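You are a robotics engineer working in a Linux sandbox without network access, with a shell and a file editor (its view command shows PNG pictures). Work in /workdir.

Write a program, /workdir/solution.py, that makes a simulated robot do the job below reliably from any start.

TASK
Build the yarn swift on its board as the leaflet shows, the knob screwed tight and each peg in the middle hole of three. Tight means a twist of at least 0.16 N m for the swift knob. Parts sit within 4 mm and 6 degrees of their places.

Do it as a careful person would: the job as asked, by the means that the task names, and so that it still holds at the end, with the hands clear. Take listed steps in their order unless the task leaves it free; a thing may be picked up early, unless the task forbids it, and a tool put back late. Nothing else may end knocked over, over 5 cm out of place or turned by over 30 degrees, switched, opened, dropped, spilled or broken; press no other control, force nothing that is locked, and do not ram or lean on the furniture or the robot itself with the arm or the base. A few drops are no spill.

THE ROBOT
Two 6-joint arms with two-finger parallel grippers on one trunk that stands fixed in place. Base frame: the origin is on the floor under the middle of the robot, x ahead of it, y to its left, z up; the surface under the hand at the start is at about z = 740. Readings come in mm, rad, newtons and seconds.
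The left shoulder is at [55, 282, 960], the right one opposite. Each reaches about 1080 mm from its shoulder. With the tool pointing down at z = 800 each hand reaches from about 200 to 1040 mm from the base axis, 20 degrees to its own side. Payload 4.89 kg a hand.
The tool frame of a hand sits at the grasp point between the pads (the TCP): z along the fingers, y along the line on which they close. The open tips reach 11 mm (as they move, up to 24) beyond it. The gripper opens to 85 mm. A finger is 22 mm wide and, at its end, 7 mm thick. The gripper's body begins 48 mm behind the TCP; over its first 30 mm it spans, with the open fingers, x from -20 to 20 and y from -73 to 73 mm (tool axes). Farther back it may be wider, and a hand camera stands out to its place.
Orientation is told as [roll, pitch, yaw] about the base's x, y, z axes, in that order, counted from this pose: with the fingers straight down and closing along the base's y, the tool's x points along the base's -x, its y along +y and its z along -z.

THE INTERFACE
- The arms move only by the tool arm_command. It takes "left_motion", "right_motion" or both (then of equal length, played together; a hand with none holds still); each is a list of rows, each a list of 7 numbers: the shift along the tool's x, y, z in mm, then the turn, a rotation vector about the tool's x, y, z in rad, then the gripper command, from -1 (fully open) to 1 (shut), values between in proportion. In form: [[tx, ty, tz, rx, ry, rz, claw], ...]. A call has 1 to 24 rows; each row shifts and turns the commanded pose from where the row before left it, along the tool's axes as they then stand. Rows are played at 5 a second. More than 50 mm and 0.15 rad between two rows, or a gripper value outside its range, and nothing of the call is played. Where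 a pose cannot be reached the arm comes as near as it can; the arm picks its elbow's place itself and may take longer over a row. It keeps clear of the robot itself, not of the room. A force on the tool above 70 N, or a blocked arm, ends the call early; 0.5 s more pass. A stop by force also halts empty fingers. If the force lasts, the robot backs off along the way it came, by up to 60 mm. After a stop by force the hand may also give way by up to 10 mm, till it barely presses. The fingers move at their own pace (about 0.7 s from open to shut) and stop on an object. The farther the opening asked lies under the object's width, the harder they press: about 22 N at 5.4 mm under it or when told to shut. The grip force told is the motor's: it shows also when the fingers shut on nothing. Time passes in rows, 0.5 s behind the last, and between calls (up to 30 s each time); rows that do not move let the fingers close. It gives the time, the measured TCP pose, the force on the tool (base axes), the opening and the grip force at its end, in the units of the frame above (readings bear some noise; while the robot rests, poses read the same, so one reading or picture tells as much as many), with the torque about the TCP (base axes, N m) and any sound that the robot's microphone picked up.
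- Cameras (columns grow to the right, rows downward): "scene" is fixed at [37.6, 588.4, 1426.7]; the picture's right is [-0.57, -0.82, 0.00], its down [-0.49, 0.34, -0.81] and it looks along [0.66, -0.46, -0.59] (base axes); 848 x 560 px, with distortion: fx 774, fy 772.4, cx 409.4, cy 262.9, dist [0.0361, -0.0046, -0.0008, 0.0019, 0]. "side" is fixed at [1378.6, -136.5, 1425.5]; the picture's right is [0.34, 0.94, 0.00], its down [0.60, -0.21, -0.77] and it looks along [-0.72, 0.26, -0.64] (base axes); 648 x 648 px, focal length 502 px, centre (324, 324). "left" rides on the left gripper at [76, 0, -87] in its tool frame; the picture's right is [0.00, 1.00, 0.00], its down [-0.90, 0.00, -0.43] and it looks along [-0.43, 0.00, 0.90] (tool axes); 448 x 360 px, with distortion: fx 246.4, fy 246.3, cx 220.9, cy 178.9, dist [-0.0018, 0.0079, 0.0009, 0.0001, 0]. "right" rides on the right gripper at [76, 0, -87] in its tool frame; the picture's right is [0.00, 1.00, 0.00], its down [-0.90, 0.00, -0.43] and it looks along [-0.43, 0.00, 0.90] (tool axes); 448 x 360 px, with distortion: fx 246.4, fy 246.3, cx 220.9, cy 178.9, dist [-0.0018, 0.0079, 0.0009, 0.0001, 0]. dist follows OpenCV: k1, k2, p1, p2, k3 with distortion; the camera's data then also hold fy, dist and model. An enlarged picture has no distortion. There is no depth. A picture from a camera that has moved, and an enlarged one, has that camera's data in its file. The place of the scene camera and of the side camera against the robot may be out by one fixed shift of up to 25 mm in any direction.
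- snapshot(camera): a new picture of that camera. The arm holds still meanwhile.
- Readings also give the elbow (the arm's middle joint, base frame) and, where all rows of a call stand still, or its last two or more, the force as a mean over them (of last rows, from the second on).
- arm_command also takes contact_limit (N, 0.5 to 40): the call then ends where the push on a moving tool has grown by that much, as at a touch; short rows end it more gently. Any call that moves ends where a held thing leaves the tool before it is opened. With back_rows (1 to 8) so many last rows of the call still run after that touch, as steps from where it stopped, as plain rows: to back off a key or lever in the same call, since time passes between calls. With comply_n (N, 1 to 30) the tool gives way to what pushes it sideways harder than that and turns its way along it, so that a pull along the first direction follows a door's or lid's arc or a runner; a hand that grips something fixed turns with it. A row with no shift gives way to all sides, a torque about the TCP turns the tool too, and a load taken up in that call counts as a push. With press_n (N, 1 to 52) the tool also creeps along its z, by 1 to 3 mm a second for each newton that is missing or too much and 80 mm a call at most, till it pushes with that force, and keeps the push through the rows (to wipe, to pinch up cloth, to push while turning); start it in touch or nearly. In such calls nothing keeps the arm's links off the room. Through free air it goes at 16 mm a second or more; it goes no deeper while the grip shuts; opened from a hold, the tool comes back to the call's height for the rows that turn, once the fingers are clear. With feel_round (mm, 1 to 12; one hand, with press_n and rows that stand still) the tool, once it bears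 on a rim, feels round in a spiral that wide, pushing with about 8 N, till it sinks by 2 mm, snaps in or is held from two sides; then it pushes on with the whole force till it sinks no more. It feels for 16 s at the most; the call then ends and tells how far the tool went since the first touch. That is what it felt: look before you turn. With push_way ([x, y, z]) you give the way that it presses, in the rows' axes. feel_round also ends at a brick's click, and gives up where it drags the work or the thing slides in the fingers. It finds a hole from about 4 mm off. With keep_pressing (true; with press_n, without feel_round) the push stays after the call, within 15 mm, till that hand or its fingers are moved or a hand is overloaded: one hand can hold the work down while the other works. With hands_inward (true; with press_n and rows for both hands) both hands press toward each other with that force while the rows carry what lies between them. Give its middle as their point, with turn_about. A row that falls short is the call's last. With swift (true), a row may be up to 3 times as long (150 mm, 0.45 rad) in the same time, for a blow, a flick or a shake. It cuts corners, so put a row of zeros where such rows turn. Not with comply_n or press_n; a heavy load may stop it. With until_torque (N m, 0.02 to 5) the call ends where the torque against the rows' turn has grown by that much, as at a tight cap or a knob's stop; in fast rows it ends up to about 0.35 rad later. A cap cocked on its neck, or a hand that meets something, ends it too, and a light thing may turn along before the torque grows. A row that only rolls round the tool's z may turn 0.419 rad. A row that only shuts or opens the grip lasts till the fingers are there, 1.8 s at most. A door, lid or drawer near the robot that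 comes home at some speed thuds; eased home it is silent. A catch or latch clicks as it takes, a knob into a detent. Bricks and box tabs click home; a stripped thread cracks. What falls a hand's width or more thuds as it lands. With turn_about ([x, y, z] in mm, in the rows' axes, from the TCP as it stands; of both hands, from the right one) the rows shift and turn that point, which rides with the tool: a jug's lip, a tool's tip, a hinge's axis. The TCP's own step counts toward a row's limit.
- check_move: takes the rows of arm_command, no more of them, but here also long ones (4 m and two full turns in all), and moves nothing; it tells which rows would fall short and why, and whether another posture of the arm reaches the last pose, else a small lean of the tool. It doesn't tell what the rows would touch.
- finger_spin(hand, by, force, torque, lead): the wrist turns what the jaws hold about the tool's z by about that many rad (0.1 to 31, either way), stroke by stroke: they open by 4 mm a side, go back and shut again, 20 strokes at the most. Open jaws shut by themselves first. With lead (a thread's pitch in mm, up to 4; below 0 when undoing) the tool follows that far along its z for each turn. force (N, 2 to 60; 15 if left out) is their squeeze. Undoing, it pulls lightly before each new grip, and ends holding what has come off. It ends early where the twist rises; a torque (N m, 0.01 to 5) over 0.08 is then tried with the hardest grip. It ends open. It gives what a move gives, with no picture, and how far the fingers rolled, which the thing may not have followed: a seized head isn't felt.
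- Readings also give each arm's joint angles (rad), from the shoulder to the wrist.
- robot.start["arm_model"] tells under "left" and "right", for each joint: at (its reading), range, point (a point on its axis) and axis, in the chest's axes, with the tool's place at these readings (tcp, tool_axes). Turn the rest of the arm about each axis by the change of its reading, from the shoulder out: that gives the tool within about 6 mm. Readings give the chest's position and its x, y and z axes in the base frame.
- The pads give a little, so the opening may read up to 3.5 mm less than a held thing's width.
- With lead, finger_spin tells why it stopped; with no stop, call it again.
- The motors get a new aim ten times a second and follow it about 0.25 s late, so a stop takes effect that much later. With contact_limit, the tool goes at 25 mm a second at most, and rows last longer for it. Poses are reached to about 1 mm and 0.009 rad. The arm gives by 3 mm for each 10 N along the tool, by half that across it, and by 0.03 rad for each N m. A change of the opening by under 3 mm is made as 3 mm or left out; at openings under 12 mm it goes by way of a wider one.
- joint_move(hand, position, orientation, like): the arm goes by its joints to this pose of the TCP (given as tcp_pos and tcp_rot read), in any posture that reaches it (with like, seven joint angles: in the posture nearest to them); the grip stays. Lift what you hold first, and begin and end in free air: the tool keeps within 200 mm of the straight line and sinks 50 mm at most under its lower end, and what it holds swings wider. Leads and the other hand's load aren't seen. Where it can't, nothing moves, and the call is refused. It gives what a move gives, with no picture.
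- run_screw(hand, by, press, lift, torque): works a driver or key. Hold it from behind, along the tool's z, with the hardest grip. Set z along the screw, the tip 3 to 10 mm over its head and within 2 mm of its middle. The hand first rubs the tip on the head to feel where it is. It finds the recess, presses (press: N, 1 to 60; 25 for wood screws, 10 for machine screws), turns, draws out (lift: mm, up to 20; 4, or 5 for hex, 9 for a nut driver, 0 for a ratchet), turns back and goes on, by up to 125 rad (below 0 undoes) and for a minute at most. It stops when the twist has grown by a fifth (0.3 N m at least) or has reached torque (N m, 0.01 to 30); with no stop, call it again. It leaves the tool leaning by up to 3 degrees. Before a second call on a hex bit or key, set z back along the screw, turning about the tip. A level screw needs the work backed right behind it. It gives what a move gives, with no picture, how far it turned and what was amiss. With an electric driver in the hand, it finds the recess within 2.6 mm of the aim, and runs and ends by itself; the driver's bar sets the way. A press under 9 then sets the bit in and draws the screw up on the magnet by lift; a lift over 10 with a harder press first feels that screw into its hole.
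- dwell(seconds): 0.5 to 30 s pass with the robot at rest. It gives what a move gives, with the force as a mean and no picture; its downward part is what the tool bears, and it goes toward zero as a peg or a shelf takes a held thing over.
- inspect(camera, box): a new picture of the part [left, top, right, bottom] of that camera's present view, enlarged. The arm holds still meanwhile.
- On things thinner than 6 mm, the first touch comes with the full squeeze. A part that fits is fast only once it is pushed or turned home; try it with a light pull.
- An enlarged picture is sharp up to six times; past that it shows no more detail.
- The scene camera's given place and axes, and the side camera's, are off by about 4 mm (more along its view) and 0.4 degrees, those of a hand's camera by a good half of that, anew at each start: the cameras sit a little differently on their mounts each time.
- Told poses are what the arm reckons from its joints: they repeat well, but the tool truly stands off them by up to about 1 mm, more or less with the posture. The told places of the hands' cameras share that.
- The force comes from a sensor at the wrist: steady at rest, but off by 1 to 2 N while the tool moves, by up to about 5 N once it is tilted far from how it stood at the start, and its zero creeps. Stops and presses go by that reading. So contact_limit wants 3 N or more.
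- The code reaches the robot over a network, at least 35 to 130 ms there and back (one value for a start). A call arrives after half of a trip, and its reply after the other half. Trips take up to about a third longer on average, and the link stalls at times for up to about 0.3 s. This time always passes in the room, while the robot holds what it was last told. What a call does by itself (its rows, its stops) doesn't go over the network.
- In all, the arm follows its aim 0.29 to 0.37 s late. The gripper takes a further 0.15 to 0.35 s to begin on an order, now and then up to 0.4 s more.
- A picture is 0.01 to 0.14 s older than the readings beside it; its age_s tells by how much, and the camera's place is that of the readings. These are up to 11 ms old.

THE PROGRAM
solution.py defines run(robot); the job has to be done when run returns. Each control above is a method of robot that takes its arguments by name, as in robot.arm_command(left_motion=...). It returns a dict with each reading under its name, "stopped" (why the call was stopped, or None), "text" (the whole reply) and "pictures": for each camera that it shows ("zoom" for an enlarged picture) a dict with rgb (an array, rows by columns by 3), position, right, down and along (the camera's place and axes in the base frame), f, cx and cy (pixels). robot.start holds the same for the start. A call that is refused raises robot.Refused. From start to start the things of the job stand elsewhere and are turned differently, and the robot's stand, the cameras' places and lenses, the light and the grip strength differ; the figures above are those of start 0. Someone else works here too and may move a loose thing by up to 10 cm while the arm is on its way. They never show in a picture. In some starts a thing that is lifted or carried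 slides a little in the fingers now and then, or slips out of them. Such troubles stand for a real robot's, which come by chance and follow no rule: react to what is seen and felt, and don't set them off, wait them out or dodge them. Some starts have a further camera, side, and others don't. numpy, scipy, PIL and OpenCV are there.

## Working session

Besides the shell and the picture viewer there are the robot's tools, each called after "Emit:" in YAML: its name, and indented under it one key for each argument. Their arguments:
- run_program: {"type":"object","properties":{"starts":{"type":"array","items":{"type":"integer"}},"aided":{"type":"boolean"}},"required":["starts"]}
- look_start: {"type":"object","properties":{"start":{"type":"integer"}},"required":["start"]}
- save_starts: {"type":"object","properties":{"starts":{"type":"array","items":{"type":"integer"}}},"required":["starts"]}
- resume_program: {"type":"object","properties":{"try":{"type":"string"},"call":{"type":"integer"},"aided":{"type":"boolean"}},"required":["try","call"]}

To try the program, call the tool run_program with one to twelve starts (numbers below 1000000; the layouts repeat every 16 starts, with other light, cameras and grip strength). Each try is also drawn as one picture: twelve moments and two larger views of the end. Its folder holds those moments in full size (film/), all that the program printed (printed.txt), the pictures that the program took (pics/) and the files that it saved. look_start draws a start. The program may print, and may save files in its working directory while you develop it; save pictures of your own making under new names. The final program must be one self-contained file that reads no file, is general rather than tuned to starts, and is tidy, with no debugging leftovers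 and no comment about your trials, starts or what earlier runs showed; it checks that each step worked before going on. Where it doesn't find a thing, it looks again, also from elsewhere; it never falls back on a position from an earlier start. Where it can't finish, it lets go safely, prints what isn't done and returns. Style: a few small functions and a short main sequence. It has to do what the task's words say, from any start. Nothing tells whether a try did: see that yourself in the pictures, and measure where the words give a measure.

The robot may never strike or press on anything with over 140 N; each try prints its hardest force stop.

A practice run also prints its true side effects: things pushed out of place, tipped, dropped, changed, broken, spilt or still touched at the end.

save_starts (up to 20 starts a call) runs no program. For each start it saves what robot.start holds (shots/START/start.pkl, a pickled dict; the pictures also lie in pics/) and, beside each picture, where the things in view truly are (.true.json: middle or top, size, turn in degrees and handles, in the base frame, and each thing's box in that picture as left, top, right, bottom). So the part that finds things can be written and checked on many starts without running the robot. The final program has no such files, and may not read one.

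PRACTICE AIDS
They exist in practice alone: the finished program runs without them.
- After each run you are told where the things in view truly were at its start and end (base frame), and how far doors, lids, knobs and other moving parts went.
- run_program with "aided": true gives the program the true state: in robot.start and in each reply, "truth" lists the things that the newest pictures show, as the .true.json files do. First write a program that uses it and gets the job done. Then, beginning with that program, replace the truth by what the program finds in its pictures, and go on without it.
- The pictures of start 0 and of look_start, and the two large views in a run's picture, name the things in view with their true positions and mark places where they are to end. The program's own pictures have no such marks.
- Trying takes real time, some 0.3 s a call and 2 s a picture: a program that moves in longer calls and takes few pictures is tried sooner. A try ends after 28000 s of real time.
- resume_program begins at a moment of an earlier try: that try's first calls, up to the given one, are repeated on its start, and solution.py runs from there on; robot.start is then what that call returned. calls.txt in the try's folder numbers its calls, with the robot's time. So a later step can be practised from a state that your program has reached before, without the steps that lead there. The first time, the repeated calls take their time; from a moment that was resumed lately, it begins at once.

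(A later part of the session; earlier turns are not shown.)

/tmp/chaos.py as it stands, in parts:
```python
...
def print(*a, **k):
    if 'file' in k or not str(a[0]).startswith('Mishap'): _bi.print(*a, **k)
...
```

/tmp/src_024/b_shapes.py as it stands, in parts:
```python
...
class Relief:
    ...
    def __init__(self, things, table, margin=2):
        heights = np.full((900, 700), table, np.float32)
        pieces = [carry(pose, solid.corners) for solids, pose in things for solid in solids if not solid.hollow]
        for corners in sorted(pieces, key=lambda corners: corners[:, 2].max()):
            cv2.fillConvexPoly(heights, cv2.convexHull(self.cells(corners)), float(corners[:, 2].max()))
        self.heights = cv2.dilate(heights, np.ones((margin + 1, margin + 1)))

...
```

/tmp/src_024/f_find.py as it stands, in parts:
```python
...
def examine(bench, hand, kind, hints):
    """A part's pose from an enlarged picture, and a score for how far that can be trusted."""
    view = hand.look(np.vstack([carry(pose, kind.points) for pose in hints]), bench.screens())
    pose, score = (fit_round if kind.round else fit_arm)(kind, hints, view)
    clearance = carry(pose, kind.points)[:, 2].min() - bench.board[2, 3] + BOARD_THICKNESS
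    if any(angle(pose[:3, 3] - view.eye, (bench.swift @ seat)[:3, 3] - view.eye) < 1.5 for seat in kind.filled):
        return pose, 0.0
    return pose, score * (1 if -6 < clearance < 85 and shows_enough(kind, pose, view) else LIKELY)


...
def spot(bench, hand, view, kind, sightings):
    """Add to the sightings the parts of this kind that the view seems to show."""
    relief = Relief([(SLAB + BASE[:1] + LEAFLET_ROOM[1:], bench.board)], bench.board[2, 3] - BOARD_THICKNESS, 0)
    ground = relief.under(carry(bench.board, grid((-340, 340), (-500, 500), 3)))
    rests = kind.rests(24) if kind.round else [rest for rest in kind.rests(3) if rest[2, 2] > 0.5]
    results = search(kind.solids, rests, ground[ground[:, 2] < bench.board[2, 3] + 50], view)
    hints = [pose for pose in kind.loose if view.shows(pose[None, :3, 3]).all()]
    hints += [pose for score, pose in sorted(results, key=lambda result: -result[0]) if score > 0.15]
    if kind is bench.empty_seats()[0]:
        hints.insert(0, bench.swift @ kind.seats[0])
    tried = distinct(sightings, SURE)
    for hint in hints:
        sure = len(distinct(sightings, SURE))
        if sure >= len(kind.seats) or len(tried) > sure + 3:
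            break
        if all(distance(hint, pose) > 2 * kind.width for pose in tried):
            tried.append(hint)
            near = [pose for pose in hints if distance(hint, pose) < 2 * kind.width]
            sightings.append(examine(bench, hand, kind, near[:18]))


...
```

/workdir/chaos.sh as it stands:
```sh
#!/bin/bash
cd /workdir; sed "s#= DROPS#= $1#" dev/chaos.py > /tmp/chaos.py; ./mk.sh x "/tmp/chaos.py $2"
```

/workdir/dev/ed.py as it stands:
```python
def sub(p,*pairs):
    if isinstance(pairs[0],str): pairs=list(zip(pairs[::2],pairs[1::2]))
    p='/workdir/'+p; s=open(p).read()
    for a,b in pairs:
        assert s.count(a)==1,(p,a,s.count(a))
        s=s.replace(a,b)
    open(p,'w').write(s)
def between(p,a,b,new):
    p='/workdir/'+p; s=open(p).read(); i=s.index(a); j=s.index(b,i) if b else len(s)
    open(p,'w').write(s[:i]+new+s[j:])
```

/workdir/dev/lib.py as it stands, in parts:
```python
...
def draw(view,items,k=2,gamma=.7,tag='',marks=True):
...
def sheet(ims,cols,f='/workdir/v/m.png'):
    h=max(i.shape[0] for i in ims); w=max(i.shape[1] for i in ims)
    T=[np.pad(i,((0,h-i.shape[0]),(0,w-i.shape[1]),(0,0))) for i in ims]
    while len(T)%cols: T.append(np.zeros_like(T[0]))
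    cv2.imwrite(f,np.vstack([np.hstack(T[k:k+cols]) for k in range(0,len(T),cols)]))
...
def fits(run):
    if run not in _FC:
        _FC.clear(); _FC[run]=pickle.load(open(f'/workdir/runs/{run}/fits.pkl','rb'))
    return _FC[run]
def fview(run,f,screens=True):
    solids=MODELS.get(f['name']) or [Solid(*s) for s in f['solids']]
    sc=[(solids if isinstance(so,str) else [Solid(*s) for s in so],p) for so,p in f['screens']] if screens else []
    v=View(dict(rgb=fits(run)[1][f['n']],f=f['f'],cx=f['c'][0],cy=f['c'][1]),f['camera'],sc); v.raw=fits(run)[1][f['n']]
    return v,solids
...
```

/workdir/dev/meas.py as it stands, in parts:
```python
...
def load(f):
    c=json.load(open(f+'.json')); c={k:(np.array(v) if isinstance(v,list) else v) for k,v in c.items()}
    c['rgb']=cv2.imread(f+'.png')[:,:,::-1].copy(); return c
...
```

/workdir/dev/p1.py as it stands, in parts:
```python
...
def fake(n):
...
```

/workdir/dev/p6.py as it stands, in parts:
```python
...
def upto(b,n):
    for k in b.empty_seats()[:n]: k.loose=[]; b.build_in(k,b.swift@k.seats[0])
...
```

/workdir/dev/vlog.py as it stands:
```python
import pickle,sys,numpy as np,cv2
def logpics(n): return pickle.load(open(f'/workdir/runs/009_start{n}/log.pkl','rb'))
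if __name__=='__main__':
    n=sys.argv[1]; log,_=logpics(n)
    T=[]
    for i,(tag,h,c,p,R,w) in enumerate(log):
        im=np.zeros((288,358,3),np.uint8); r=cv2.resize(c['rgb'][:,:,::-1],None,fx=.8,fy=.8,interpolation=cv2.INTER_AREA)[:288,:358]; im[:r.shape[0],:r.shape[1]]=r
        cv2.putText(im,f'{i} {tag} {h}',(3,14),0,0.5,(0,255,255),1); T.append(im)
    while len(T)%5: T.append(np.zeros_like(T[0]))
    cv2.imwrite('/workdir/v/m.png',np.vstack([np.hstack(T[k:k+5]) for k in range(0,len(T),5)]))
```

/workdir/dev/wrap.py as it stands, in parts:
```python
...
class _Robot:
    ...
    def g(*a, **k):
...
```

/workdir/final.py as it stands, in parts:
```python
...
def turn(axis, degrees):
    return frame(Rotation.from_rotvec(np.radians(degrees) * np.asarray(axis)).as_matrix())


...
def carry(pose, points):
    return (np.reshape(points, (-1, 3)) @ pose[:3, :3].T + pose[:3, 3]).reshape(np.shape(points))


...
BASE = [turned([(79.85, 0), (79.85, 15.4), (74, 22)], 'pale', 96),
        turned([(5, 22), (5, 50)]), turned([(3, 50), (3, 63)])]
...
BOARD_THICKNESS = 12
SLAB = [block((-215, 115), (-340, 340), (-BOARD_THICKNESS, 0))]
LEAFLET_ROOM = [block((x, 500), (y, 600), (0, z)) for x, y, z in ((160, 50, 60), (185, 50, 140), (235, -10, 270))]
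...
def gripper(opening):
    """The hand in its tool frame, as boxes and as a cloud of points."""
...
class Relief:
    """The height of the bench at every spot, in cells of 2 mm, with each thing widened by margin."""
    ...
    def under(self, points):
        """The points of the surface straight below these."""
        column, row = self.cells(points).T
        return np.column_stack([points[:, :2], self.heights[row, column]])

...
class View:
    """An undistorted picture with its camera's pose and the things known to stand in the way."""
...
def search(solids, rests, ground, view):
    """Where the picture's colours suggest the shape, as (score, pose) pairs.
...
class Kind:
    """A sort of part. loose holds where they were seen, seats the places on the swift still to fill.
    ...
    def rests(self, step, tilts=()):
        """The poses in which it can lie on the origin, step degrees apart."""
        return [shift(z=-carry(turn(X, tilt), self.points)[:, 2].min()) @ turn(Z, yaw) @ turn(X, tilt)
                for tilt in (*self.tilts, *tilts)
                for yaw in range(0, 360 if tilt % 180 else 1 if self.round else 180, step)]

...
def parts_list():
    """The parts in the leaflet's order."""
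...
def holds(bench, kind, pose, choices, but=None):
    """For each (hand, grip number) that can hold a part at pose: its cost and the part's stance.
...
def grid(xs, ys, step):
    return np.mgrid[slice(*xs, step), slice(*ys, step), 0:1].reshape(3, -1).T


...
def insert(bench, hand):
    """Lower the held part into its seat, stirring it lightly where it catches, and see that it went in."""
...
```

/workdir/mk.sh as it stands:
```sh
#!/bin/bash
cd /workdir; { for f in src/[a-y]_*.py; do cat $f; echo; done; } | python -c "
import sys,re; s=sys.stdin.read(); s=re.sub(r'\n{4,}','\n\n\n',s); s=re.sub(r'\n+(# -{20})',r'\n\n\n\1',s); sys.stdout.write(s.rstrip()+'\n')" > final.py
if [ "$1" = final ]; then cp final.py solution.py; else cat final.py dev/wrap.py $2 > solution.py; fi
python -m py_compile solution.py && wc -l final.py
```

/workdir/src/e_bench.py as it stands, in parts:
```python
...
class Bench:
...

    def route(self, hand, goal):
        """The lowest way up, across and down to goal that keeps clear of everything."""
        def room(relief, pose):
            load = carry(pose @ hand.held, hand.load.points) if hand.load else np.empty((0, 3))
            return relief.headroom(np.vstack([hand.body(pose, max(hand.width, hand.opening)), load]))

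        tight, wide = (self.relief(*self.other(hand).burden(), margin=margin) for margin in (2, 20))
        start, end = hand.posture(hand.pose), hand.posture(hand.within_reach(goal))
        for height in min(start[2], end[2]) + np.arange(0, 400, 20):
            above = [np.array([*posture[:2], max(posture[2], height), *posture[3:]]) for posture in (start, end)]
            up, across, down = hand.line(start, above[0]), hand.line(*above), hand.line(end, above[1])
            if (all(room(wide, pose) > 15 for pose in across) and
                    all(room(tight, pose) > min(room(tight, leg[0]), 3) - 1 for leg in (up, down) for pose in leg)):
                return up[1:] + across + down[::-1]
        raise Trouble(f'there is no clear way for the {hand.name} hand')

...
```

```bash
cd /workdir && for d in runs/022*; do echo -n "$(basename $d) "; grep -A1 "> choose peg" $d/log.txt | grep plan | python -c "
import sys,re,numpy as np
for l in sys.stdin:
    v=[np.array(x.split(),float) for x in re.findall(r'\[([^\]]*)\]',l)]; print(l.split()[2][0],'%.0f'%np.linalg.norm((v[1]-v[2])[:2]),end=' | ')
print()"; done
```

```text
022_start100 l 346 | l 123 | r 137 | r 306 | 
022_start101 l 347 | l 122 | r 139 | r 310 | 
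022_start104 l 348 | l 116 | r 142 | r 311 | 
022_start105 l 347 | l 120 | r 140 | r 310 | 
022_start106 r 347 | r 307 | l 140 | r 140 | l 309 | 
022_start107 l 346 | l 120 | r 143 | r 311 | 
022_start108 r 350 | l 141 | r 118 | l 311 | 
022_start110 r 349 | l 141 | r 121 | l 313 | 
022_start111 l 349 | l 122 | r 138 | r 311 | r 314 | 
022_start96 l 348 | l 121 | r 122 | r 284 | 
022_start98 l 348 | l 119 | r 157 | r 121 | r 278 | 
022_start99 l 348 | l 121 | r 138 | r 308 | 
```

```bash
cd /workdir && cat > dev/show.py <<'E'
from lib import *
ims=[]
for a in sys.argv[1:]:
    run,ns=a.split(':')
    for n in ns.split(','):
        F=[f for f in fits(run)[0] if f['n']==int(n)]
        f=[g for g in F if g['name']!='base'][-1:] or F[-1:]
        f=f[0]; v,solids=fview(run,f); im=draw(v,[(solids,f['pose'])],k=1,tag='%s #%s %.2f'%(run[4:],n,f['score']))
        ims.append(cv2.resize(im,(400,321)))
sheet(ims,min(3,len(ims)))
E
grep -E "fit#24[0-9]" runs/026_start13/log.txt | head -3 | cut -c1-170; cd dev; python show.py 026_start9:197,202 026_start12:184,185,194 026_start13:240
```

```text
1436.3   fit#240 peg 0.00 [565.1 111.7 760.9] tilt 90.8 hd -91.0 moved [0. 0. 0.] err [  7.1 -82.3   0.9] true tilt 89 yaw 39.0
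1452.2   fit#241 base 0.92 [703.2 -41.8 752.6] tilt 0.9 hd -23.8 moved [-1.1  0.  -0.1] err [-2.8 -0.8  1.1] true tilt 0 yaw -91.0 pale [(-113.0, 0)]
1452.2   fit#242 peg 0.01 [565.5  20.  831.6] tilt 1.0 hd 156.2 moved [-1.5  1.  -0. ] err [   7.5 -174.    71.6] true tilt 89 yaw 39.0
```

View /workdir/v/m.png

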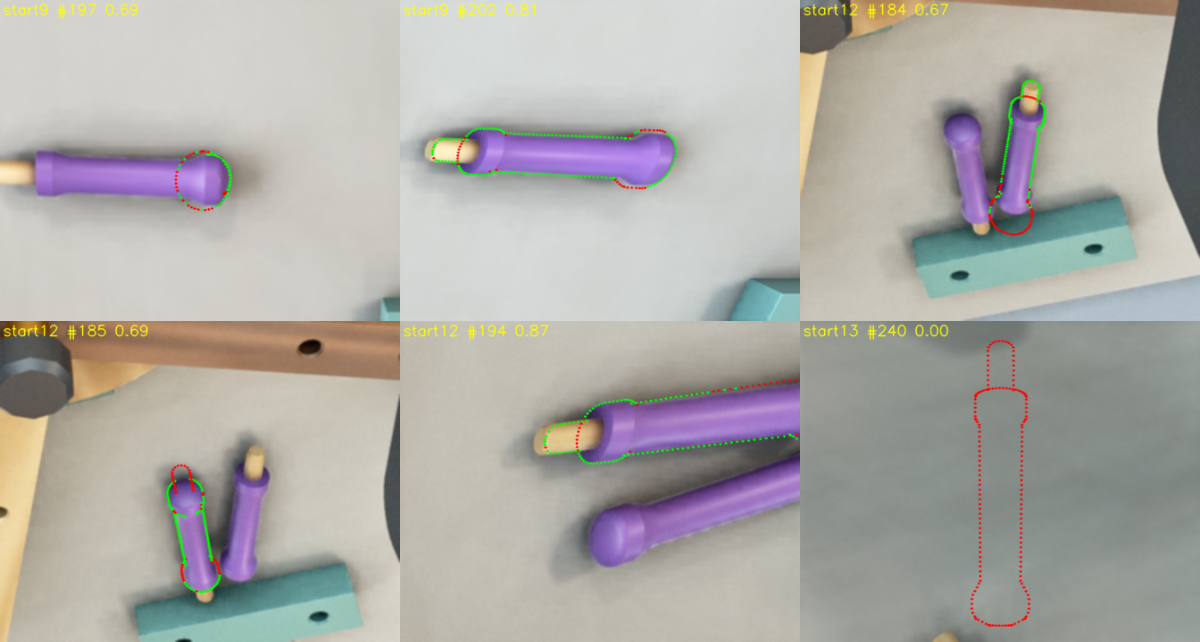

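```bash
cd /workdir && awk '$1>=929 && $1<=940' runs/026_start9/log.txt | grep fit | sed -E 's/ +/ /g' | cut -c1-150; cat > dev/s9.py <<'E'
from lib import *
import types
def sv(run,clock):
    S=pickle.load(open(f'/workdir/runs/{run}/surveys.pkl','rb')); s=min(S,key=lambda s:abs(s['clock']-clock))
    v=View(dict(rgb=s['rgb'],f=s['f'],cx=s['c'][0],cy=s['c'][1]),s['camera'],[(gripper(round(s['width']))[0],s['grip'])]); return s,v
kind=parts_list()[4]
for run,clock in (('026_start9',929.2),('026_start9',939.9),('026_start12',982.8),('026_start12',1011.4)):
    s,v=sv(run,clock); b=s['board']
    relief = Relief([(SLAB + BASE[:1] + LEAFLET_ROOM[1:], b)], b[2, 3] - BOARD_THICKNESS, 0)
    ground = relief.under(carry(b, grid((-340, 340), (-500, 500), 3)))
    R=sorted(search(kind.solids,kind.rests(24),ground[ground[:,2]<b[2,3]+50],v),key=lambda r:-r[0])
    print(run,clock,[(np.rint(t['centre']).astype(int).tolist(),t['tilt']) for t in s['truth'] if 'peg' in t['name']])
    print('   ',' '.join('%.2f:%d,%d,%d'%(sc,*p[:3,3]) for sc,p in R[:22]))
E
cd dev; python s9.py
```

```text
 929.2 fit#195 base 0.87 [804. 108.9 750.9] tilt 0.5 hd -0.5 moved [-1. -0.4 -1. ] 
 929.2 fit#196 peg 0.00 [805.6 259.5 827.2] tilt 0.5 hd 89.5 moved [-0. 0. -0.] err [138.6 -1.5 67.2] true tilt 89 yaw 177.0
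 929.2 fit#197 peg 0.69 [662.5 296. 780.7] tilt 13.4 hd 0.9 moved [ 12.3 1.8 -14.9] err [-4.5 35. 20.7] true tilt 89 yaw 177.0
 929.2 fit#198 peg 0.55 [657.7 245. 798.1] tilt 15.5 hd 3.8 moved [-4.5 4.8 2.5] err [ -9.3 -16. 38.1] true tilt 89 yaw 177.0
 929.2 fit#199 peg 0.00 [1024.5 84.1 748.3] tilt 89.2 hd 96.1 moved [23.4 6.1 -0. ] err [ 69.5 -23.9 -80.7] true tilt 0 yaw -67.0
 939.9 fit#200 base 0.90 [804.8 108.8 752.2] tilt 0.4 hd -0.3 moved [ 0.8 -0.1 0.3] 
 939.9 fit#201 peg 0.00 [806. 259.1 829.1] tilt 0.4 hd 89.7 moved [-0. 0. -0.] err [139. -1.9 69.1] true tilt 89 yaw 177.0
 939.9 fit#202 peg 0.81 [663.6 247.7 776.2] tilt 20.6 hd -8.8 moved [ 10.4 7.5 -19.4] err [ -3.4 -13.3 16.2] true tilt 89 yaw 177.0
 939.9 fit#203 peg 0.31 [984. 144.5 741.3] tilt 99.9 hd -134.7 moved [-41.1 12.5 -7. ] err [ 53. -38.5 -14.7] true tilt 100 yaw -142.0
 939.9 fit#204 peg 0.31 [984.6 138.6 748.3] tilt 89.8 hd -119.7 moved [1.4 0.6 0. ] err [ 53.6 -44.4 -7.7] true tilt 100 yaw -142.0
026_start9 929.2 [([667, 261, 760], 89), ([931, 183, 756], 100), ([955, 108, 829], 0), ([350, -283, 8], 89)]
    0.67:665,273,760 0.51:992,90,783 0.50:668,261,760 0.44:935,177,748 0.38:1016,77,748 0.37:650,294,795 0.37:944,165,748 0.36:671,261,760 0.31:665,243,760 0.31:1022,77,748 0.29:1022,77,783 0.29:662,240,795 0.28:917,201,760 0.28:665,237,760 0.28:662,237,760 0.26:662,237,795 0.26:938,159,748 0.26:671,291,760 0.24:959,105,783 0.24:920,189,760 0.24:671,234,760 0.23:1004,77,748
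026_start9 939.9 [([667, 261, 760], 89), ([931, 183, 756], 100), ([955, 108, 829], 0), ([350, -283, 8], 89)]
    0.72:668,276,760 0.52:1004,128,783 0.46:671,261,760 0.42:1034,140,748 0.40:1025,134,748 0.40:983,117,783 0.36:935,171,748 0.33:671,261,760 0.33:665,246,760 0.31:653,240,795 0.30:662,237,760 0.29:653,228,795 0.28:983,138,748 0.28:1034,140,783 0.27:662,270,795 0.27:665,237,760 0.24:959,108,783 0.23:659,237,760 0.23:1001,137,748 0.23:659,240,760 0.22:887,180,760 0.22:998,119,748
026_start12 982.8 [([891, -103, 829], 0), ([732, 165, 760], 89), ([704, 149, 760], 89), ([908, -172, 748], 89)]
    0.59:924,-62,784 0.51:957,-20,748 0.49:702,149,760 0.46:936,-47,748 0.44:960,-17,748 0.44:729,146,760 0.40:966,-14,748 0.39:711,152,760 0.39:729,161,760 0.38:948,-32,748 0.38:723,107,796 0.37:711,161,760 0.36:901,-176,748 0.35:723,146,760 0.35:904,-86,784 0.34:901,-176,748 0.33:720,77,796 0.28:696,131,760 0.27:696,116,760 0.27:963,-11,748 0.27:714,158,760 0.27:717,80,796
026_start12 1011.4 [([891, -103, 829], 0), ([732, 165, 760], 89), ([704, 149, 760], 89), ([908, -172, 748], 89)]
    0.60:952,-110,784 0.57:913,-182,748 0.54:702,149,760 0.53:982,-113,748 0.50:729,149,760 0.46:1021,-119,748 0.45:904,-173,748 0.45:922,-107,784 0.43:961,-110,784 0.39:1006,-113,748 0.37:699,137,760 0.34:699,149,796 0.34:723,119,760 0.33:970,-107,748 0.32:711,146,760 0.32:696,119,760 0.32:729,146,760 0.31:1024,-122,748 0.31:726,149,760 0.29:690,119,796 0.28:922,-122,748 0.28:970,-113,748
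```

```bash
cd /workdir && cat > dev/p8.py <<'E'
from p6 import *
for n in (2,6,13):
  for done in (3,8):
    b=fake(n); upto(b,done); cross = Kind('cross', b.built, [], 0, [28], [(80, 0, 41), (-80, 0, 41)]); out=[]
    for hd in range(-50,51,10):
        b.swift=b.board@turn(Z,hd+.7); out.append(len(holds(b, cross, b.swift, itertools.product(b.hands, range(len(cross.grips))))))
    print(n,done,out)
E
export OMP_NUM_THREADS=1 OPENBLAS_NUM_THREADS=1; (cd dev; python p8.py); python - <<'E'
import sys; sys.path.insert(0,'dev')
from ed import *
sub('src/b_shapes.py',"np.ones((margin + 1, margin + 1))","cv2.getStructuringElement(cv2.MORPH_ELLIPSE, (margin + 1, margin + 1))")
E
echo; (cd dev; time python p8.py); python -c "
import cv2
for k in (3,5): print(cv2.getStructuringElement(cv2.MORPH_ELLIPSE,(k,k)))"
```

```text
2 3 [0, 0, 0, 0, 0, 184, 6, 0, 0, 0, 0]
2 8 [0, 0, 0, 0, 0, 98, 6, 0, 0, 0, 0]
6 3 [0, 0, 0, 0, 0, 202, 4, 0, 0, 0, 0]
6 8 [0, 0, 0, 0, 0, 119, 4, 0, 0, 0, 0]
13 3 [0, 0, 0, 0, 0, 242, 8, 0, 0, 0, 0]
13 8 [0, 0, 0, 0, 0, 154, 8, 0, 0, 0, 0]

2 3 [111, 127, 152, 109, 120, 184, 165, 146, 146, 188, 186]
2 8 [67, 67, 77, 49, 57, 98, 94, 82, 82, 103, 97]
6 3 [218, 214, 165, 164, 214, 202, 161, 148, 200, 156, 121]
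6 8 [130, 130, 100, 99, 126, 119, 96, 83, 112, 81, 76]
13 3 [242, 237, 212, 212, 242, 242, 227, 223, 235, 240, 242]
13 8 [154, 154, 147, 147, 154, 154, 154, 151, 154, 154, 152]
[[0 1 0]
 [1 1 1]
 [0 1 0]]
[[0 0 1 0 0]
 [1 1 1 1 1]
 [1 1 1 1 1]
 [1 1 1 1 1]
 [0 0 1 0 0]]
real	0m28.145s
user	0m27.856s
sys	0m0.272s
```

```bash
cd /workdir && python - <<'E'
import sys; sys.path.insert(0,'dev')
from ed import *
sub('src/e_bench.py','''    def route(self''','''    def ground(self):
        """The relief of what a loose part can lie on, and of the room that the leaflet takes."""
        return Relief([(SLAB + BASE[:1] + LEAFLET_ROOM[1:], self.board)], self.board[2, 3] - BOARD_THICKNESS, 0)

    def route(self''')
sub('src/f_find.py',"""    clearance = carry(pose, kind.points)[:, 2].min() - bench.board[2, 3] + BOARD_THICKNESS
""","""    points = carry(pose, kind.points)
    clearance = points[:, 2].min() - bench.ground().under(points)[:, 2].min()
""","""    relief = Relief([(SLAB + BASE[:1] + LEAFLET_ROOM[1:], bench.board)], bench.board[2, 3] - BOARD_THICKNESS, 0)
    ground = relief.under(""","""    ground = bench.ground().under(""")
E
export OMP_NUM_THREADS=1 OPENBLAS_NUM_THREADS=1; cd dev; (python p1.py 0 1 2 3 4 5 6 7 > /tmp/a.txt 2>&1 &  python p1.py 8 9 10 11 12 13 14 15 > /tmp/b.txt 2>&1; wait); cat /tmp/a.txt /tmp/b.txt | grep -E "^L|!!|VIA|Error" | sed -E 's/ +/ /g' | cut -c1-170; cat /tmp/a.txt /tmp/b.txt | wc -l
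```

```text
L 0 [755. 10. 752.]
 knob r cost 12.4 inlean -90 depth 13 x -10 | lean 24 roll -5 str 710 | lean 24 roll 16 str 427 | 22 17 top 861 5.8s VIA [-140. -150. 14.25] tilt 66
L 1 [805. -40. 752.]
L 2 [905. 60. 752.]
 knob r cost 21.1 inlean -135 depth 1 x -16 | lean 45 roll 151 str 814 | lean 35 roll -85 str 616 | 37 42 top 881 1.8s VIA [-140. -150. 17.67] tilt 100
L 3 [755. 110. 752.]
L 4 [855. 110. 752.]
L 5 [855. 10. 752.]
L 6 [855. -90. 752.]
L 7 [855. -40. 752.]
L 8 [855. 110. 752.]
L 9 [805. 110. 752.]
L 10 [805. -90. 752.]
L 11 [755. 110. 752.]
 knob l cost 15.9 inlean 150 depth 6 x 9 | lean 30 roll 5 str 778 | lean 50 roll 22 str 673 | 14 25 top 880 5.9s VIA [-140. 150. 17.67] tilt 100
L 12 [755. -40. 752.]
L 13 [705. -40. 752.]
L 14 [805. -40. 752.]
 knob r cost 13.0 inlean -90 depth 6 x -17 | lean 23 roll 17 str 752 | lean 24 roll 10 str 446 | 13 16 top 866 5.4s VIA [-140. -150. 14.25] tilt 66
L 15 [855. 60. 752.]
148
```

```bash
cd /workdir && ./chaos.sh "{'pale arm':2,'dark arm':2,'washer':1,'until':'knob','range':(0.05,0.9),'seed':7,'patience':2}"
```

```text
1326 final.py
```

Emit:
run_program:
  starts: [0,2,6,9,12,15]
  aided: true

```text
start 0: the program ran to its end; ended at 746 s after 397 calls; force stops 0; side effects: none; picture: runs/027_start0/film.png
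truly, at the start (base frame, mm): bearing washer middle [720.0, 219.0, 757.0], turned -146.0 degrees; pale swift arm middle [635.0, 10.0, 761.0], turned -90.0 degrees; dark swift arm middle [549.0, 54.0, 761.0], turned -94.0 degrees; swift peg middle [685.0, 280.0, 797.0], turned -90.0 degrees; swift peg middle [755.0, 280.0, 797.0], turned -90.0 degrees; swift peg middle [685.0, -260.0, 797.0], turned -90.0 degrees; swift peg middle [755.0, -260.0, 797.0], turned -90.0 degrees; swift knob middle [944.0, -202.0, 755.0], turned 121.0 degrees; swift board middle [705.0, 10.0, 755.0], turned -90.0 degrees; swift base middle [755.0, 10.0, 783.0], turned -90.0 degrees
truly, at the end (base frame, mm): bearing washer middle [754.0, 10.0, 779.0], turned 170.0 degrees; pale swift arm middle [754.0, 10.0, 793.0], turned -87.0 degrees; dark swift arm middle [754.0, 10.0, 793.0], turned -177.0 degrees; swift peg middle [685.0, 280.0, 797.0], turned -90.0 degrees; swift peg middle [755.0, 280.0, 797.0], turned -90.0 degrees; swift peg middle [685.0, -260.0, 797.0], turned -90.0 degrees; swift peg middle [755.0, -260.0, 797.0], turned -90.0 degrees; swift knob middle [944.0, -202.0, 755.0], turned 121.0 degrees; swift base middle [755.0, 10.0, 783.0], turned -90.0 degrees; swift board middle [705.0, 10.0, 755.0], turned -90.0 degrees
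clock 746 real 1032 pics 199

start 2: the program ran to its end; ended at 792 s after 369 calls; force stops 0; side effects: none; picture: runs/027_start2/film.png
truly, at the start (base frame, mm): bearing washer middle [921.0, 215.0, 757.0], turned 41.0 degrees; pale swift arm middle [785.0, 60.0, 761.0], turned -90.0 degrees; dark swift arm middle [725.0, 60.0, 761.0], turned -90.0 degrees; swift peg middle [835.0, 330.0, 797.0], turned -90.0 degrees; swift peg middle [905.0, 330.0, 797.0], turned -90.0 degrees; swift peg middle [835.0, -210.0, 797.0], turned -90.0 degrees; swift peg middle [905.0, -210.0, 797.0], turned -90.0 degrees; swift knob middle [1086.0, -133.0, 756.0], turned 102.0 degrees; swift board middle [855.0, 60.0, 755.0], turned -90.0 degrees
truly, at the end (base frame, mm): bearing washer middle [904.0, 60.0, 779.0], turned 126.0 degrees; pale swift arm middle [904.0, 60.0, 793.0], turned 89.0 degrees; dark swift arm middle [904.0, 60.0, 793.0], turned 179.0 degrees; swift peg middle [835.0, 330.0, 797.0], turned -90.0 degrees; swift peg middle [905.0, 330.0, 797.0], turned -90.0 degrees; swift peg middle [835.0, -210.0, 797.0], turned -90.0 degrees; swift peg middle [905.0, -210.0, 797.0], turned -90.0 degrees; swift knob middle [1086.0, -133.0, 756.0], turned 102.0 degrees; swift base middle [904.0, 60.0, 783.0], turned -90.0 degrees; swift board middle [855.0, 60.0, 755.0], turned -90.0 degrees
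clock 792 real 1074 pics 166

start 6: the program ran to its end; ended at 725 s after 380 calls; force stops 0; side effects: none; picture: runs/027_start6/film.png
truly, at the start (base frame, mm): bearing washer middle [864.0, 110.0, 757.0], turned 103.0 degrees; pale swift arm middle [735.0, -90.0, 761.0], turned -90.0 degrees; dark swift arm middle [646.0, -115.0, 761.0], turned 95.0 degrees; swift peg middle [785.0, 180.0, 797.0], turned -90.0 degrees; swift peg middle [855.0, 180.0, 797.0], turned -90.0 degrees; swift peg middle [785.0, -360.0, 797.0], turned -90.0 degrees; swift peg middle [855.0, -360.0, 797.0], turned -90.0 degrees; swift knob middle [948.0, -308.0, 768.0], turned 29.0 degrees; swift board middle [805.0, -90.0, 755.0], turned -90.0 degrees
truly, at the end (base frame, mm): bearing washer middle [855.0, -90.0, 779.0], turned 78.0 degrees; pale swift arm middle [854.0, -90.0, 793.0], turned 89.0 degrees; dark swift arm middle [854.0, -90.0, 793.0], turned 179.0 degrees; swift peg middle [785.0, 180.0, 797.0], turned -90.0 degrees; swift peg middle [855.0, 180.0, 797.0], turned -90.0 degrees; swift peg middle [785.0, -360.0, 797.0], turned -90.0 degrees; swift peg middle [855.0, -360.0, 797.0], turned -90.0 degrees; swift knob middle [948.0, -308.0, 768.0], turned 29.0 degrees; swift base middle [855.0, -90.0, 783.0], turned -90.0 degrees; swift board middle [805.0, -90.0, 755.0], turned -90.0 degrees; leaflet middle [1224.0, 188.0, 873.0], turned -105.0 degrees
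clock 725 real 976 pics 179

start 9: the program ran to its end; ended at 869 s after 443 calls; force stops 0; side effects: none; picture: runs/027_start9/film.png
truly, at the start (base frame, mm): bearing washer middle [757.0, 262.0, 757.0], turned 140.0 degrees; pale swift arm middle [685.0, 110.0, 761.0], turned -90.0 degrees; dark swift arm middle [625.0, 110.0, 761.0], turned -90.0 degrees; swift peg middle [735.0, 380.0, 797.0], turned -90.0 degrees; swift peg middle [805.0, 380.0, 797.0], turned -90.0 degrees; swift peg middle [735.0, -160.0, 797.0], turned -90.0 degrees; swift peg middle [805.0, -160.0, 797.0], turned -90.0 degrees; swift knob middle [890.0, -74.0, 768.0], turned 61.0 degrees; swift board middle [755.0, 110.0, 755.0], turned -90.0 degrees; swift base middle [805.0, 110.0, 783.0], turned -90.0 degrees
truly, at the end (base frame, mm): bearing washer middle [805.0, 110.0, 779.0], turned 145.0 degrees; pale swift arm middle [805.0, 110.0, 793.0], turned 90.0 degrees; dark swift arm middle [805.0, 110.0, 793.0], turned 0.0 degrees; swift peg middle [735.0, 380.0, 797.0], turned -90.0 degrees; swift peg middle [805.0, 380.0, 797.0], turned -90.0 degrees; swift peg middle [735.0, -160.0, 797.0], turned -90.0 degrees; swift peg middle [805.0, -160.0, 797.0], turned -90.0 degrees; swift knob middle [890.0, -74.0, 768.0], turned 61.0 degrees; swift base middle [805.0, 110.0, 783.0], turned -90.0 degrees; swift board middle [755.0, 110.0, 755.0], turned -90.0 degrees; leaflet middle [1131.0, 424.0, 873.0], turned -93.0 degrees
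clock 869 real 1180 pics 209

start 12: the program ran to its end; ended at 715 s after 398 calls; force stops 0; side effects: none; picture: runs/027_start12/film.png
truly, at the start (base frame, mm): bearing washer middle [764.0, 91.0, 757.0], turned 161.0 degrees; pale swift arm middle [635.0, -40.0, 761.0], turned -90.0 degrees; dark swift arm middle [575.0, -40.0, 761.0], turned -90.0 degrees; swift peg middle [685.0, 230.0, 797.0], turned -90.0 degrees; swift peg middle [755.0, 230.0, 797.0], turned -90.0 degrees; swift peg middle [685.0, -310.0, 797.0], turned -90.0 degrees; swift peg middle [755.0, -310.0, 797.0], turned -90.0 degrees; swift knob middle [833.0, -304.0, 768.0], turned 77.0 degrees; swift base middle [755.0, -40.0, 783.0], turned -90.0 degrees; swift board middle [705.0, -40.0, 755.0], turned -90.0 degrees
truly, at the end (base frame, mm): bearing washer middle [753.0, -40.0, 779.0], turned 52.0 degrees; pale swift arm middle [754.0, -40.0, 793.0], turned 90.0 degrees; dark swift arm middle [753.0, -40.0, 793.0], turned -180.0 degrees; swift peg middle [685.0, 230.0, 797.0], turned -90.0 degrees; swift peg middle [755.0, 230.0, 797.0], turned -90.0 degrees; swift peg middle [685.0, -310.0, 797.0], turned -90.0 degrees; swift peg middle [755.0, -310.0, 797.0], turned -90.0 degrees; swift knob middle [833.0, -304.0, 768.0], turned 77.0 degrees; swift base middle [754.0, -40.0, 783.0], turned -90.0 degrees; swift board middle [705.0, -40.0, 755.0], turned -90.0 degrees; leaflet middle [1058.0, 251.0, 873.0], turned -109.0 degrees; orange t-shirt middle [681.0, 578.0, 772.0], its own corners (two of the hem, then the upper outer ends) [[686.0, 499.0, 741.0], [677.0, 571.0, 741.0], [779.0, 627.0, 741.0], [604.0, 523.0, 741.0]], the middle of its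 top edge [703.0, 662.0, 745.0], 20% lying open
clock 715 real 1013 pics 197

start 15: the program ran to its end; ended at 1059 s after 474 calls; force stops 0; side effects: none; picture: runs/027_start15/film.png
truly, at the start (base frame, mm): bearing washer middle [873.0, 259.0, 757.0], turned -41.0 degrees; pale swift arm middle [735.0, 60.0, 761.0], turned -90.0 degrees; dark swift arm middle [675.0, 60.0, 761.0], turned -90.0 degrees; swift peg middle [785.0, 330.0, 797.0], turned -90.0 degrees; swift peg middle [855.0, 330.0, 797.0], turned -90.0 degrees; swift peg middle [785.0, -210.0, 797.0], turned -90.0 degrees; swift peg middle [855.0, -210.0, 797.0], turned -90.0 degrees; swift knob middle [960.0, -103.0, 768.0], turned 47.0 degrees; swift board middle [805.0, 60.0, 755.0], turned -90.0 degrees
truly, at the end (base frame, mm): bearing washer middle [855.0, 60.0, 779.0], turned -34.0 degrees; pale swift arm middle [855.0, 60.0, 793.0], turned 91.0 degrees; dark swift arm middle [855.0, 59.0, 793.0], turned -179.0 degrees; swift peg middle [785.0, 330.0, 797.0], turned -90.0 degrees; swift peg middle [855.0, 330.0, 797.0], turned -90.0 degrees; swift peg middle [785.0, -210.0, 797.0], turned -90.0 degrees; swift peg middle [855.0, -210.0, 797.0], turned -90.0 degrees; swift knob middle [960.0, -103.0, 768.0], turned 47.0 degrees; swift base middle [855.0, 60.0, 783.0], turned -90.0 degrees; swift board middle [805.0, 60.0, 755.0], turned -90.0 degrees; leaflet middle [1213.0, 297.0, 873.0], turned -71.0 degrees
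clock 1059 real 1396 pics 216
```

```bash
cd /workdir; python dev/drops.py 027 | cut -c1-600
```

```text
027_start0 
  82 washer at [-5 29 99] > [-7 45 27]/0/145 | l0 put | l0 
  204 pale arm at [-44 -1 93] > [-109 0 14]/90/-87 | l-151 swap set_down [345 stopped in row 24 (right hand): the held thing left the tool; the comm] | 345 !the right hand was stopped on its way | r0 
  462 pale arm at [-138 -151 83] > [-138 -151 9]/0/-90 | r0 put | l0 
  584 dark arm at [-63 7 104] > [-121 -31 9]/0/-65 | l0 
  648 dark arm at [ -9 -4 103] > [-122 -82 17]/5/-54 | r0 put 
027_start2 
  70 washer at [ 0 0 99] > [ 45 111 4]/180/-177 | l-10 put | l-5 
  174 pale arm at [-45 0 93] > [-134 5 8]/180/-95 | l175 swap set_down | l0 
  482 pale arm at [-121 -1 92] > [-121 -1 8]/0/-90 | l-5 put | l0 
  592 dark arm at [-184 -0 90] > [-183 1 8]/0/-91 | l0 
  658 dark arm at [ -1 0 184] > [-9 17 55]/13/-170 | l0 put 
027_start6 
  75 washer at [ 3 50 100] > [-19 145 5]/0/78 | r-5 put | r0 
  171 pale arm at [-58 -0 93] > [-122 -1 9]/180/-91 | r175 swap set_down | r0 
  430 pale arm at [-120 -129 114] > [-136 -144 9]/0/-90 | r0 put | r0 
  561 dark arm at [-209 -24 91] > [-209 -24 9]/0/96 | r0 
  628 dark arm at [-156 -26 105] > [-184 -24 9]/0/102 | r0 put 
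027_start9 
  65 washer at [-20 63 100] > [ 2 158 5]/180/103 | l0 put | l0 
  191 pale arm at [-60 -0 94] > [-133 -2 9]/180/-89 | r-180 swap set_down | l-5 
  461 pale arm at [-57 6 116] > [-87 -74 27]/91/162 | l-90 swap set_down | l0 put | l0 
  682 dark arm at [-118 -9 105] > [-135 -8 9]/0/-74 | l0 
  786 dark arm at [-20 -5 105] > [-115 -75 18]/3/-59 | l-10 put 
027_start12 
  66 washer at [ 1 16 100] > [ 8 29 27]/0/128 | r0 put | r0 
  198 pale arm at [-29 -0 94] > [-122 -11 9]/180/-81 | r-180 swap set_down | l0 
  450 pale arm at [-121 -1 84] > [-121 -1 9]/0/90 | l0 put | r0 
  557 dark arm at [-180 0 135] > [-182 -1 9]/0/-90 | l0 
  612 dark arm at [-150 -8 105] > [-165 -5 9]/0/-85 | r-5 put 
027_start15 
  80 washer at [ 4 40 100] > [ 0 35 27]/0/-82 | l0 put | l0 
  182 pale arm at [-44 0 94] > [-123 -3 9]/180/-84 | r-180 swap set_down | l0 
  424 pale arm at [-119 -3 94] > [-119 -1 9]/0/-90 | l0 put | l0 
  544 dark arm at [ 0 -2 106] > [-21 -26 55]/13/-21 | l0 
  798 dark arm at [ -4 -7 100] > [-14 -38 57]/165/-11 | l175 swap set_down | l-10 put 
```

```bash
cd /workdir && ./chaos.sh "{'peg':1,'knob':2,'range':(0.25,0.8),'seed':3,'patience':1}"
```

```text
1326 final.py
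```

Emit:
run_program:
  starts: [1,5,7,10,12,13]
  aided: true

```text
start 1: the program ran to its end; ended at 1416 s after 731 calls; force stops 0; side effects: none; picture: runs/028_start1/film.png
truly, at the start (base frame, mm): bearing washer middle [856.0, 93.0, 757.0], turned -56.0 degrees; pale swift arm middle [685.0, -40.0, 761.0], turned -90.0 degrees; dark swift arm middle [585.0, -60.0, 760.0], turned 95.0 degrees; swift peg middle [735.0, 230.0, 797.0], turned -90.0 degrees; swift peg middle [805.0, 230.0, 797.0], turned -90.0 degrees; swift peg middle [735.0, -310.0, 797.0], turned -90.0 degrees; swift peg middle [805.0, -310.0, 797.0], turned -90.0 degrees; swift knob middle [894.0, -345.0, 768.0], turned -118.0 degrees; swift board middle [755.0, -40.0, 755.0], turned -90.0 degrees; swift base middle [805.0, -40.0, 783.0], turned -90.0 degrees
truly, at the end (base frame, mm): bearing washer middle [805.0, -40.0, 779.0], turned -113.0 degrees; pale swift arm middle [805.0, -41.0, 793.0], turned -88.0 degrees; dark swift arm middle [805.0, -41.0, 793.0], turned 0.0 degrees; swift peg middle [955.0, -40.0, 829.0], turned -99.0 degrees; swift peg middle [809.0, -191.0, 829.0], turned -167.0 degrees; swift peg middle [801.0, 109.0, 829.0], turned 80.0 degrees; swift peg middle [655.0, -42.0, 829.0], turned -87.0 degrees; swift knob middle [805.0, -41.0, 819.0], turned 46.0 degrees
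The yarn swift is built.
clock 1416 real 1730 pics 234

start 5: the program ran to its end; ended at 286 s after 165 calls; force stops 0; side effects: none; picture: runs/028_start5/film.png
truly, at the start (base frame, mm): bearing washer middle [796.0, 209.0, 757.0], turned 100.0 degrees; pale swift arm middle [735.0, 10.0, 761.0], turned -90.0 degrees; dark swift arm middle [675.0, 10.0, 761.0], turned -90.0 degrees; swift peg middle [785.0, 280.0, 797.0], turned -90.0 degrees; swift peg middle [855.0, 280.0, 797.0], turned -90.0 degrees; swift peg middle [785.0, -260.0, 797.0], turned -90.0 degrees; swift peg middle [855.0, -260.0, 797.0], turned -90.0 degrees; swift knob middle [957.0, -269.0, 768.0], turned 87.0 degrees; orange t-shirt middle [781.0, 628.0, 772.0], its own corners (two of the hem, then the upper outer ends) [[786.0, 549.0, 741.0], [777.0, 621.0, 741.0], [879.0, 677.0, 741.0], [704.0, 573.0, 741.0]], the middle of its top edge [803.0, 712.0, 745.0], 20% lying open
truly, at the end (base frame, mm): 
Not done: knob, peg, peg, peg, peg
clock 286 real 366 pics 69

start 7: the program ran to its end; ended at 2734 s after 1557 calls; force stops 0; side effects: swift peg2 on the floor; picture: runs/028_start7/film.png
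truly, at the start (base frame, mm): bearing washer middle [870.0, 151.0, 757.0], turned -169.0 degrees; pale swift arm middle [735.0, -40.0, 761.0], turned -90.0 degrees; dark swift arm middle [675.0, -40.0, 761.0], turned -90.0 degrees; swift peg middle [785.0, 230.0, 797.0], turned -90.0 degrees; swift peg middle [855.0, 230.0, 797.0], turned -90.0 degrees; swift peg middle [785.0, -310.0, 797.0], turned -90.0 degrees; swift peg middle [855.0, -310.0, 797.0], turned -90.0 degrees; swift knob middle [947.0, -254.0, 768.0], turned -154.0 degrees; orange t-shirt middle [781.0, 578.0, 772.0], its own corners (two of the hem, then the upper outer ends) [[786.0, 499.0, 741.0], [777.0, 571.0, 741.0], [879.0, 627.0, 741.0], [704.0, 523.0, 741.0]], the middle of its top edge [803.0, 662.0, 745.0], 20% lying open; swift board middle [805.0, -40.0, 755.0], turned -90.0 degrees; swift base middle [855.0, -40.0, 783.0], turned -90.0 degrees
truly, at the end (base frame, mm): bearing washer middle [855.0, -41.0, 779.0], turned 176.0 degrees; pale swift arm middle [855.0, -41.0, 793.0], turned -91.0 degrees; dark swift arm middle [855.0, -41.0, 793.0], turned 0.0 degrees; swift peg middle [853.0, -192.0, 829.0], turned 33.0 degrees; swift peg middle [856.0, 109.0, 829.0], turned -106.0 degrees; swift peg middle [572.0, -407.0, 8.0], turned 22.0 degrees; swift peg middle [1005.0, -40.0, 829.0], turned -80.0 degrees; swift knob middle [855.0, -41.0, 819.0], turned 171.0 degrees
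The yarn swift is built.
clock 2734 real 2998 pics 753

start 10: the program ran to its end; ended at 1396 s after 717 calls; force stops 0; side effects: none; picture: runs/028_start10/film.png
truly, at the start (base frame, mm): bearing washer middle [761.0, 53.0, 757.0], turned 121.0 degrees; pale swift arm middle [685.0, -90.0, 761.0], turned -90.0 degrees; dark swift arm middle [625.0, -90.0, 761.0], turned -90.0 degrees; swift peg middle [735.0, 180.0, 797.0], turned -90.0 degrees; swift peg middle [805.0, 180.0, 797.0], turned -90.0 degrees; swift peg middle [735.0, -360.0, 797.0], turned -90.0 degrees; swift peg middle [805.0, -360.0, 797.0], turned -90.0 degrees; swift knob middle [873.0, -311.0, 768.0], turned -168.0 degrees; swift board middle [755.0, -90.0, 755.0], turned -90.0 degrees; swift base middle [805.0, -90.0, 783.0], turned -90.0 degrees
truly, at the end (base frame, mm): bearing washer middle [806.0, -90.0, 779.0], turned 100.0 degrees; pale swift arm middle [806.0, -90.0, 793.0], turned -91.0 degrees; dark swift arm middle [806.0, -90.0, 793.0], turned 180.0 degrees; swift peg middle [803.0, -240.0, 829.0], turned 143.0 degrees; swift peg middle [810.0, 60.0, 829.0], turned -98.0 degrees; swift peg middle [657.0, -89.0, 829.0], turned -136.0 degrees; swift peg middle [956.0, -90.0, 829.0], turned -73.0 degrees; swift knob middle [806.0, -90.0, 819.0], turned -153.0 degrees; orange t-shirt middle [731.0, 528.0, 772.0], its own corners (two of the hem, then the upper outer ends) [[735.0, 449.0, 741.0], [727.0, 521.0, 741.0], [829.0, 577.0, 741.0], [654.0, 473.0, 741.0]], the middle of its top edge [753.0, 612.0, 745.0], 20% lying open
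The yarn swift is built.
clock 1396 real 1617 pics 214

start 12: the program ran to its end; ended at 1496 s after 757 calls; force stops 0; side effects: none; picture: runs/028_start12/film.png
truly, at the start (base frame, mm): bearing washer middle [764.0, 91.0, 757.0], turned 161.0 degrees; pale swift arm middle [635.0, -40.0, 761.0], turned -90.0 degrees; dark swift arm middle [575.0, -40.0, 761.0], turned -90.0 degrees; swift peg middle [685.0, 230.0, 797.0], turned -90.0 degrees; swift peg middle [755.0, 230.0, 797.0], turned -90.0 degrees; swift peg middle [685.0, -310.0, 797.0], turned -90.0 degrees; swift peg middle [755.0, -310.0, 797.0], turned -90.0 degrees; swift knob middle [833.0, -304.0, 768.0], turned 77.0 degrees; swift base middle [755.0, -40.0, 783.0], turned -90.0 degrees; swift board middle [705.0, -40.0, 755.0], turned -90.0 degrees
truly, at the end (base frame, mm): bearing washer middle [754.0, -40.0, 779.0], turned 97.0 degrees; pale swift arm middle [754.0, -40.0, 793.0], turned -91.0 degrees; dark swift arm middle [754.0, -40.0, 793.0], turned 180.0 degrees; swift peg middle [685.0, 230.0, 797.0], turned -90.0 degrees; swift peg middle [755.0, 230.0, 797.0], turned -90.0 degrees; swift peg middle [685.0, -310.0, 797.0], turned -90.0 degrees; swift peg middle [755.0, -310.0, 797.0], turned -90.0 degrees; swift knob middle [1066.0, -99.0, 754.0], turned -173.0 degrees; orange t-shirt middle [681.0, 578.0, 772.0], its own corners (two of the hem, then the upper outer ends) [[686.0, 499.0, 741.0], [677.0, 571.0, 741.0], [779.0, 627.0, 741.0], [604.0, 523.0, 741.0]], the middle of its top edge [703.0, 662.0, 745.0], 20% lying open
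Not done: knob, peg, peg, peg, peg
clock 1496 real 1783 pics 411

start 13: the program ran to its end; ended at 1123 s after 577 calls; force stops 0; side effects: none; picture: runs/028_start13/film.png
truly, at the start (base frame, mm): bearing washer middle [724.0, 94.0, 757.0], turned -38.0 degrees; pale swift arm middle [585.0, -40.0, 761.0], turned -90.0 degrees; dark swift arm middle [525.0, -40.0, 761.0], turned -90.0 degrees; swift peg middle [635.0, 230.0, 797.0], turned -90.0 degrees; swift peg middle [705.0, 230.0, 797.0], turned -90.0 degrees; swift peg middle [635.0, -310.0, 797.0], turned -90.0 degrees; swift peg middle [705.0, -310.0, 797.0], turned -90.0 degrees; swift knob middle [807.0, -180.0, 768.0], turned -34.0 degrees; swift board middle [655.0, -40.0, 755.0], turned -90.0 degrees; swift base middle [705.0, -40.0, 783.0], turned -90.0 degrees; orange t-shirt middle [631.0, 578.0, 772.0], its own corners (two of the hem, then the upper outer ends) [[636.0, 499.0, 741.0], [627.0, 571.0, 741.0], [729.0, 627.0, 741.0], [554.0, 523.0, 741.0]], the middle of its top edge [653.0, 662.0, 745.0], 20% lying open; leaflet middle [1029.0, 217.0, 873.0], turned -103.0 degrees
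truly, at the end (base frame, mm): bearing washer middle [706.0, -39.0, 779.0], turned -102.0 degrees; pale swift arm middle [706.0, -39.0, 793.0], turned -91.0 degrees; dark swift arm middle [706.0, -39.0, 793.0], turned 180.0 degrees; swift peg middle [702.0, -189.0, 829.0], turned -137.0 degrees; swift peg middle [709.0, 112.0, 829.0], turned -100.0 degrees; swift peg middle [556.0, -38.0, 829.0], turned 32.0 degrees; swift peg middle [856.0, -39.0, 829.0], turned -74.0 degrees; swift knob middle [706.0, -39.0, 819.0], turned 29.0 degrees; orange t-shirt middle [631.0, 578.0, 772.0], its own corners (two of the hem, then the upper outer ends) [[636.0, 499.0, 741.0], [627.0, 571.0, 741.0], [729.0, 627.0, 741.0], [554.0, 523.0, 741.0]], the middle of its top edge [653.0, 662.0, 745.0], 20% lying open
The yarn swift is built.
clock 1123 real 1377 pics 165
```

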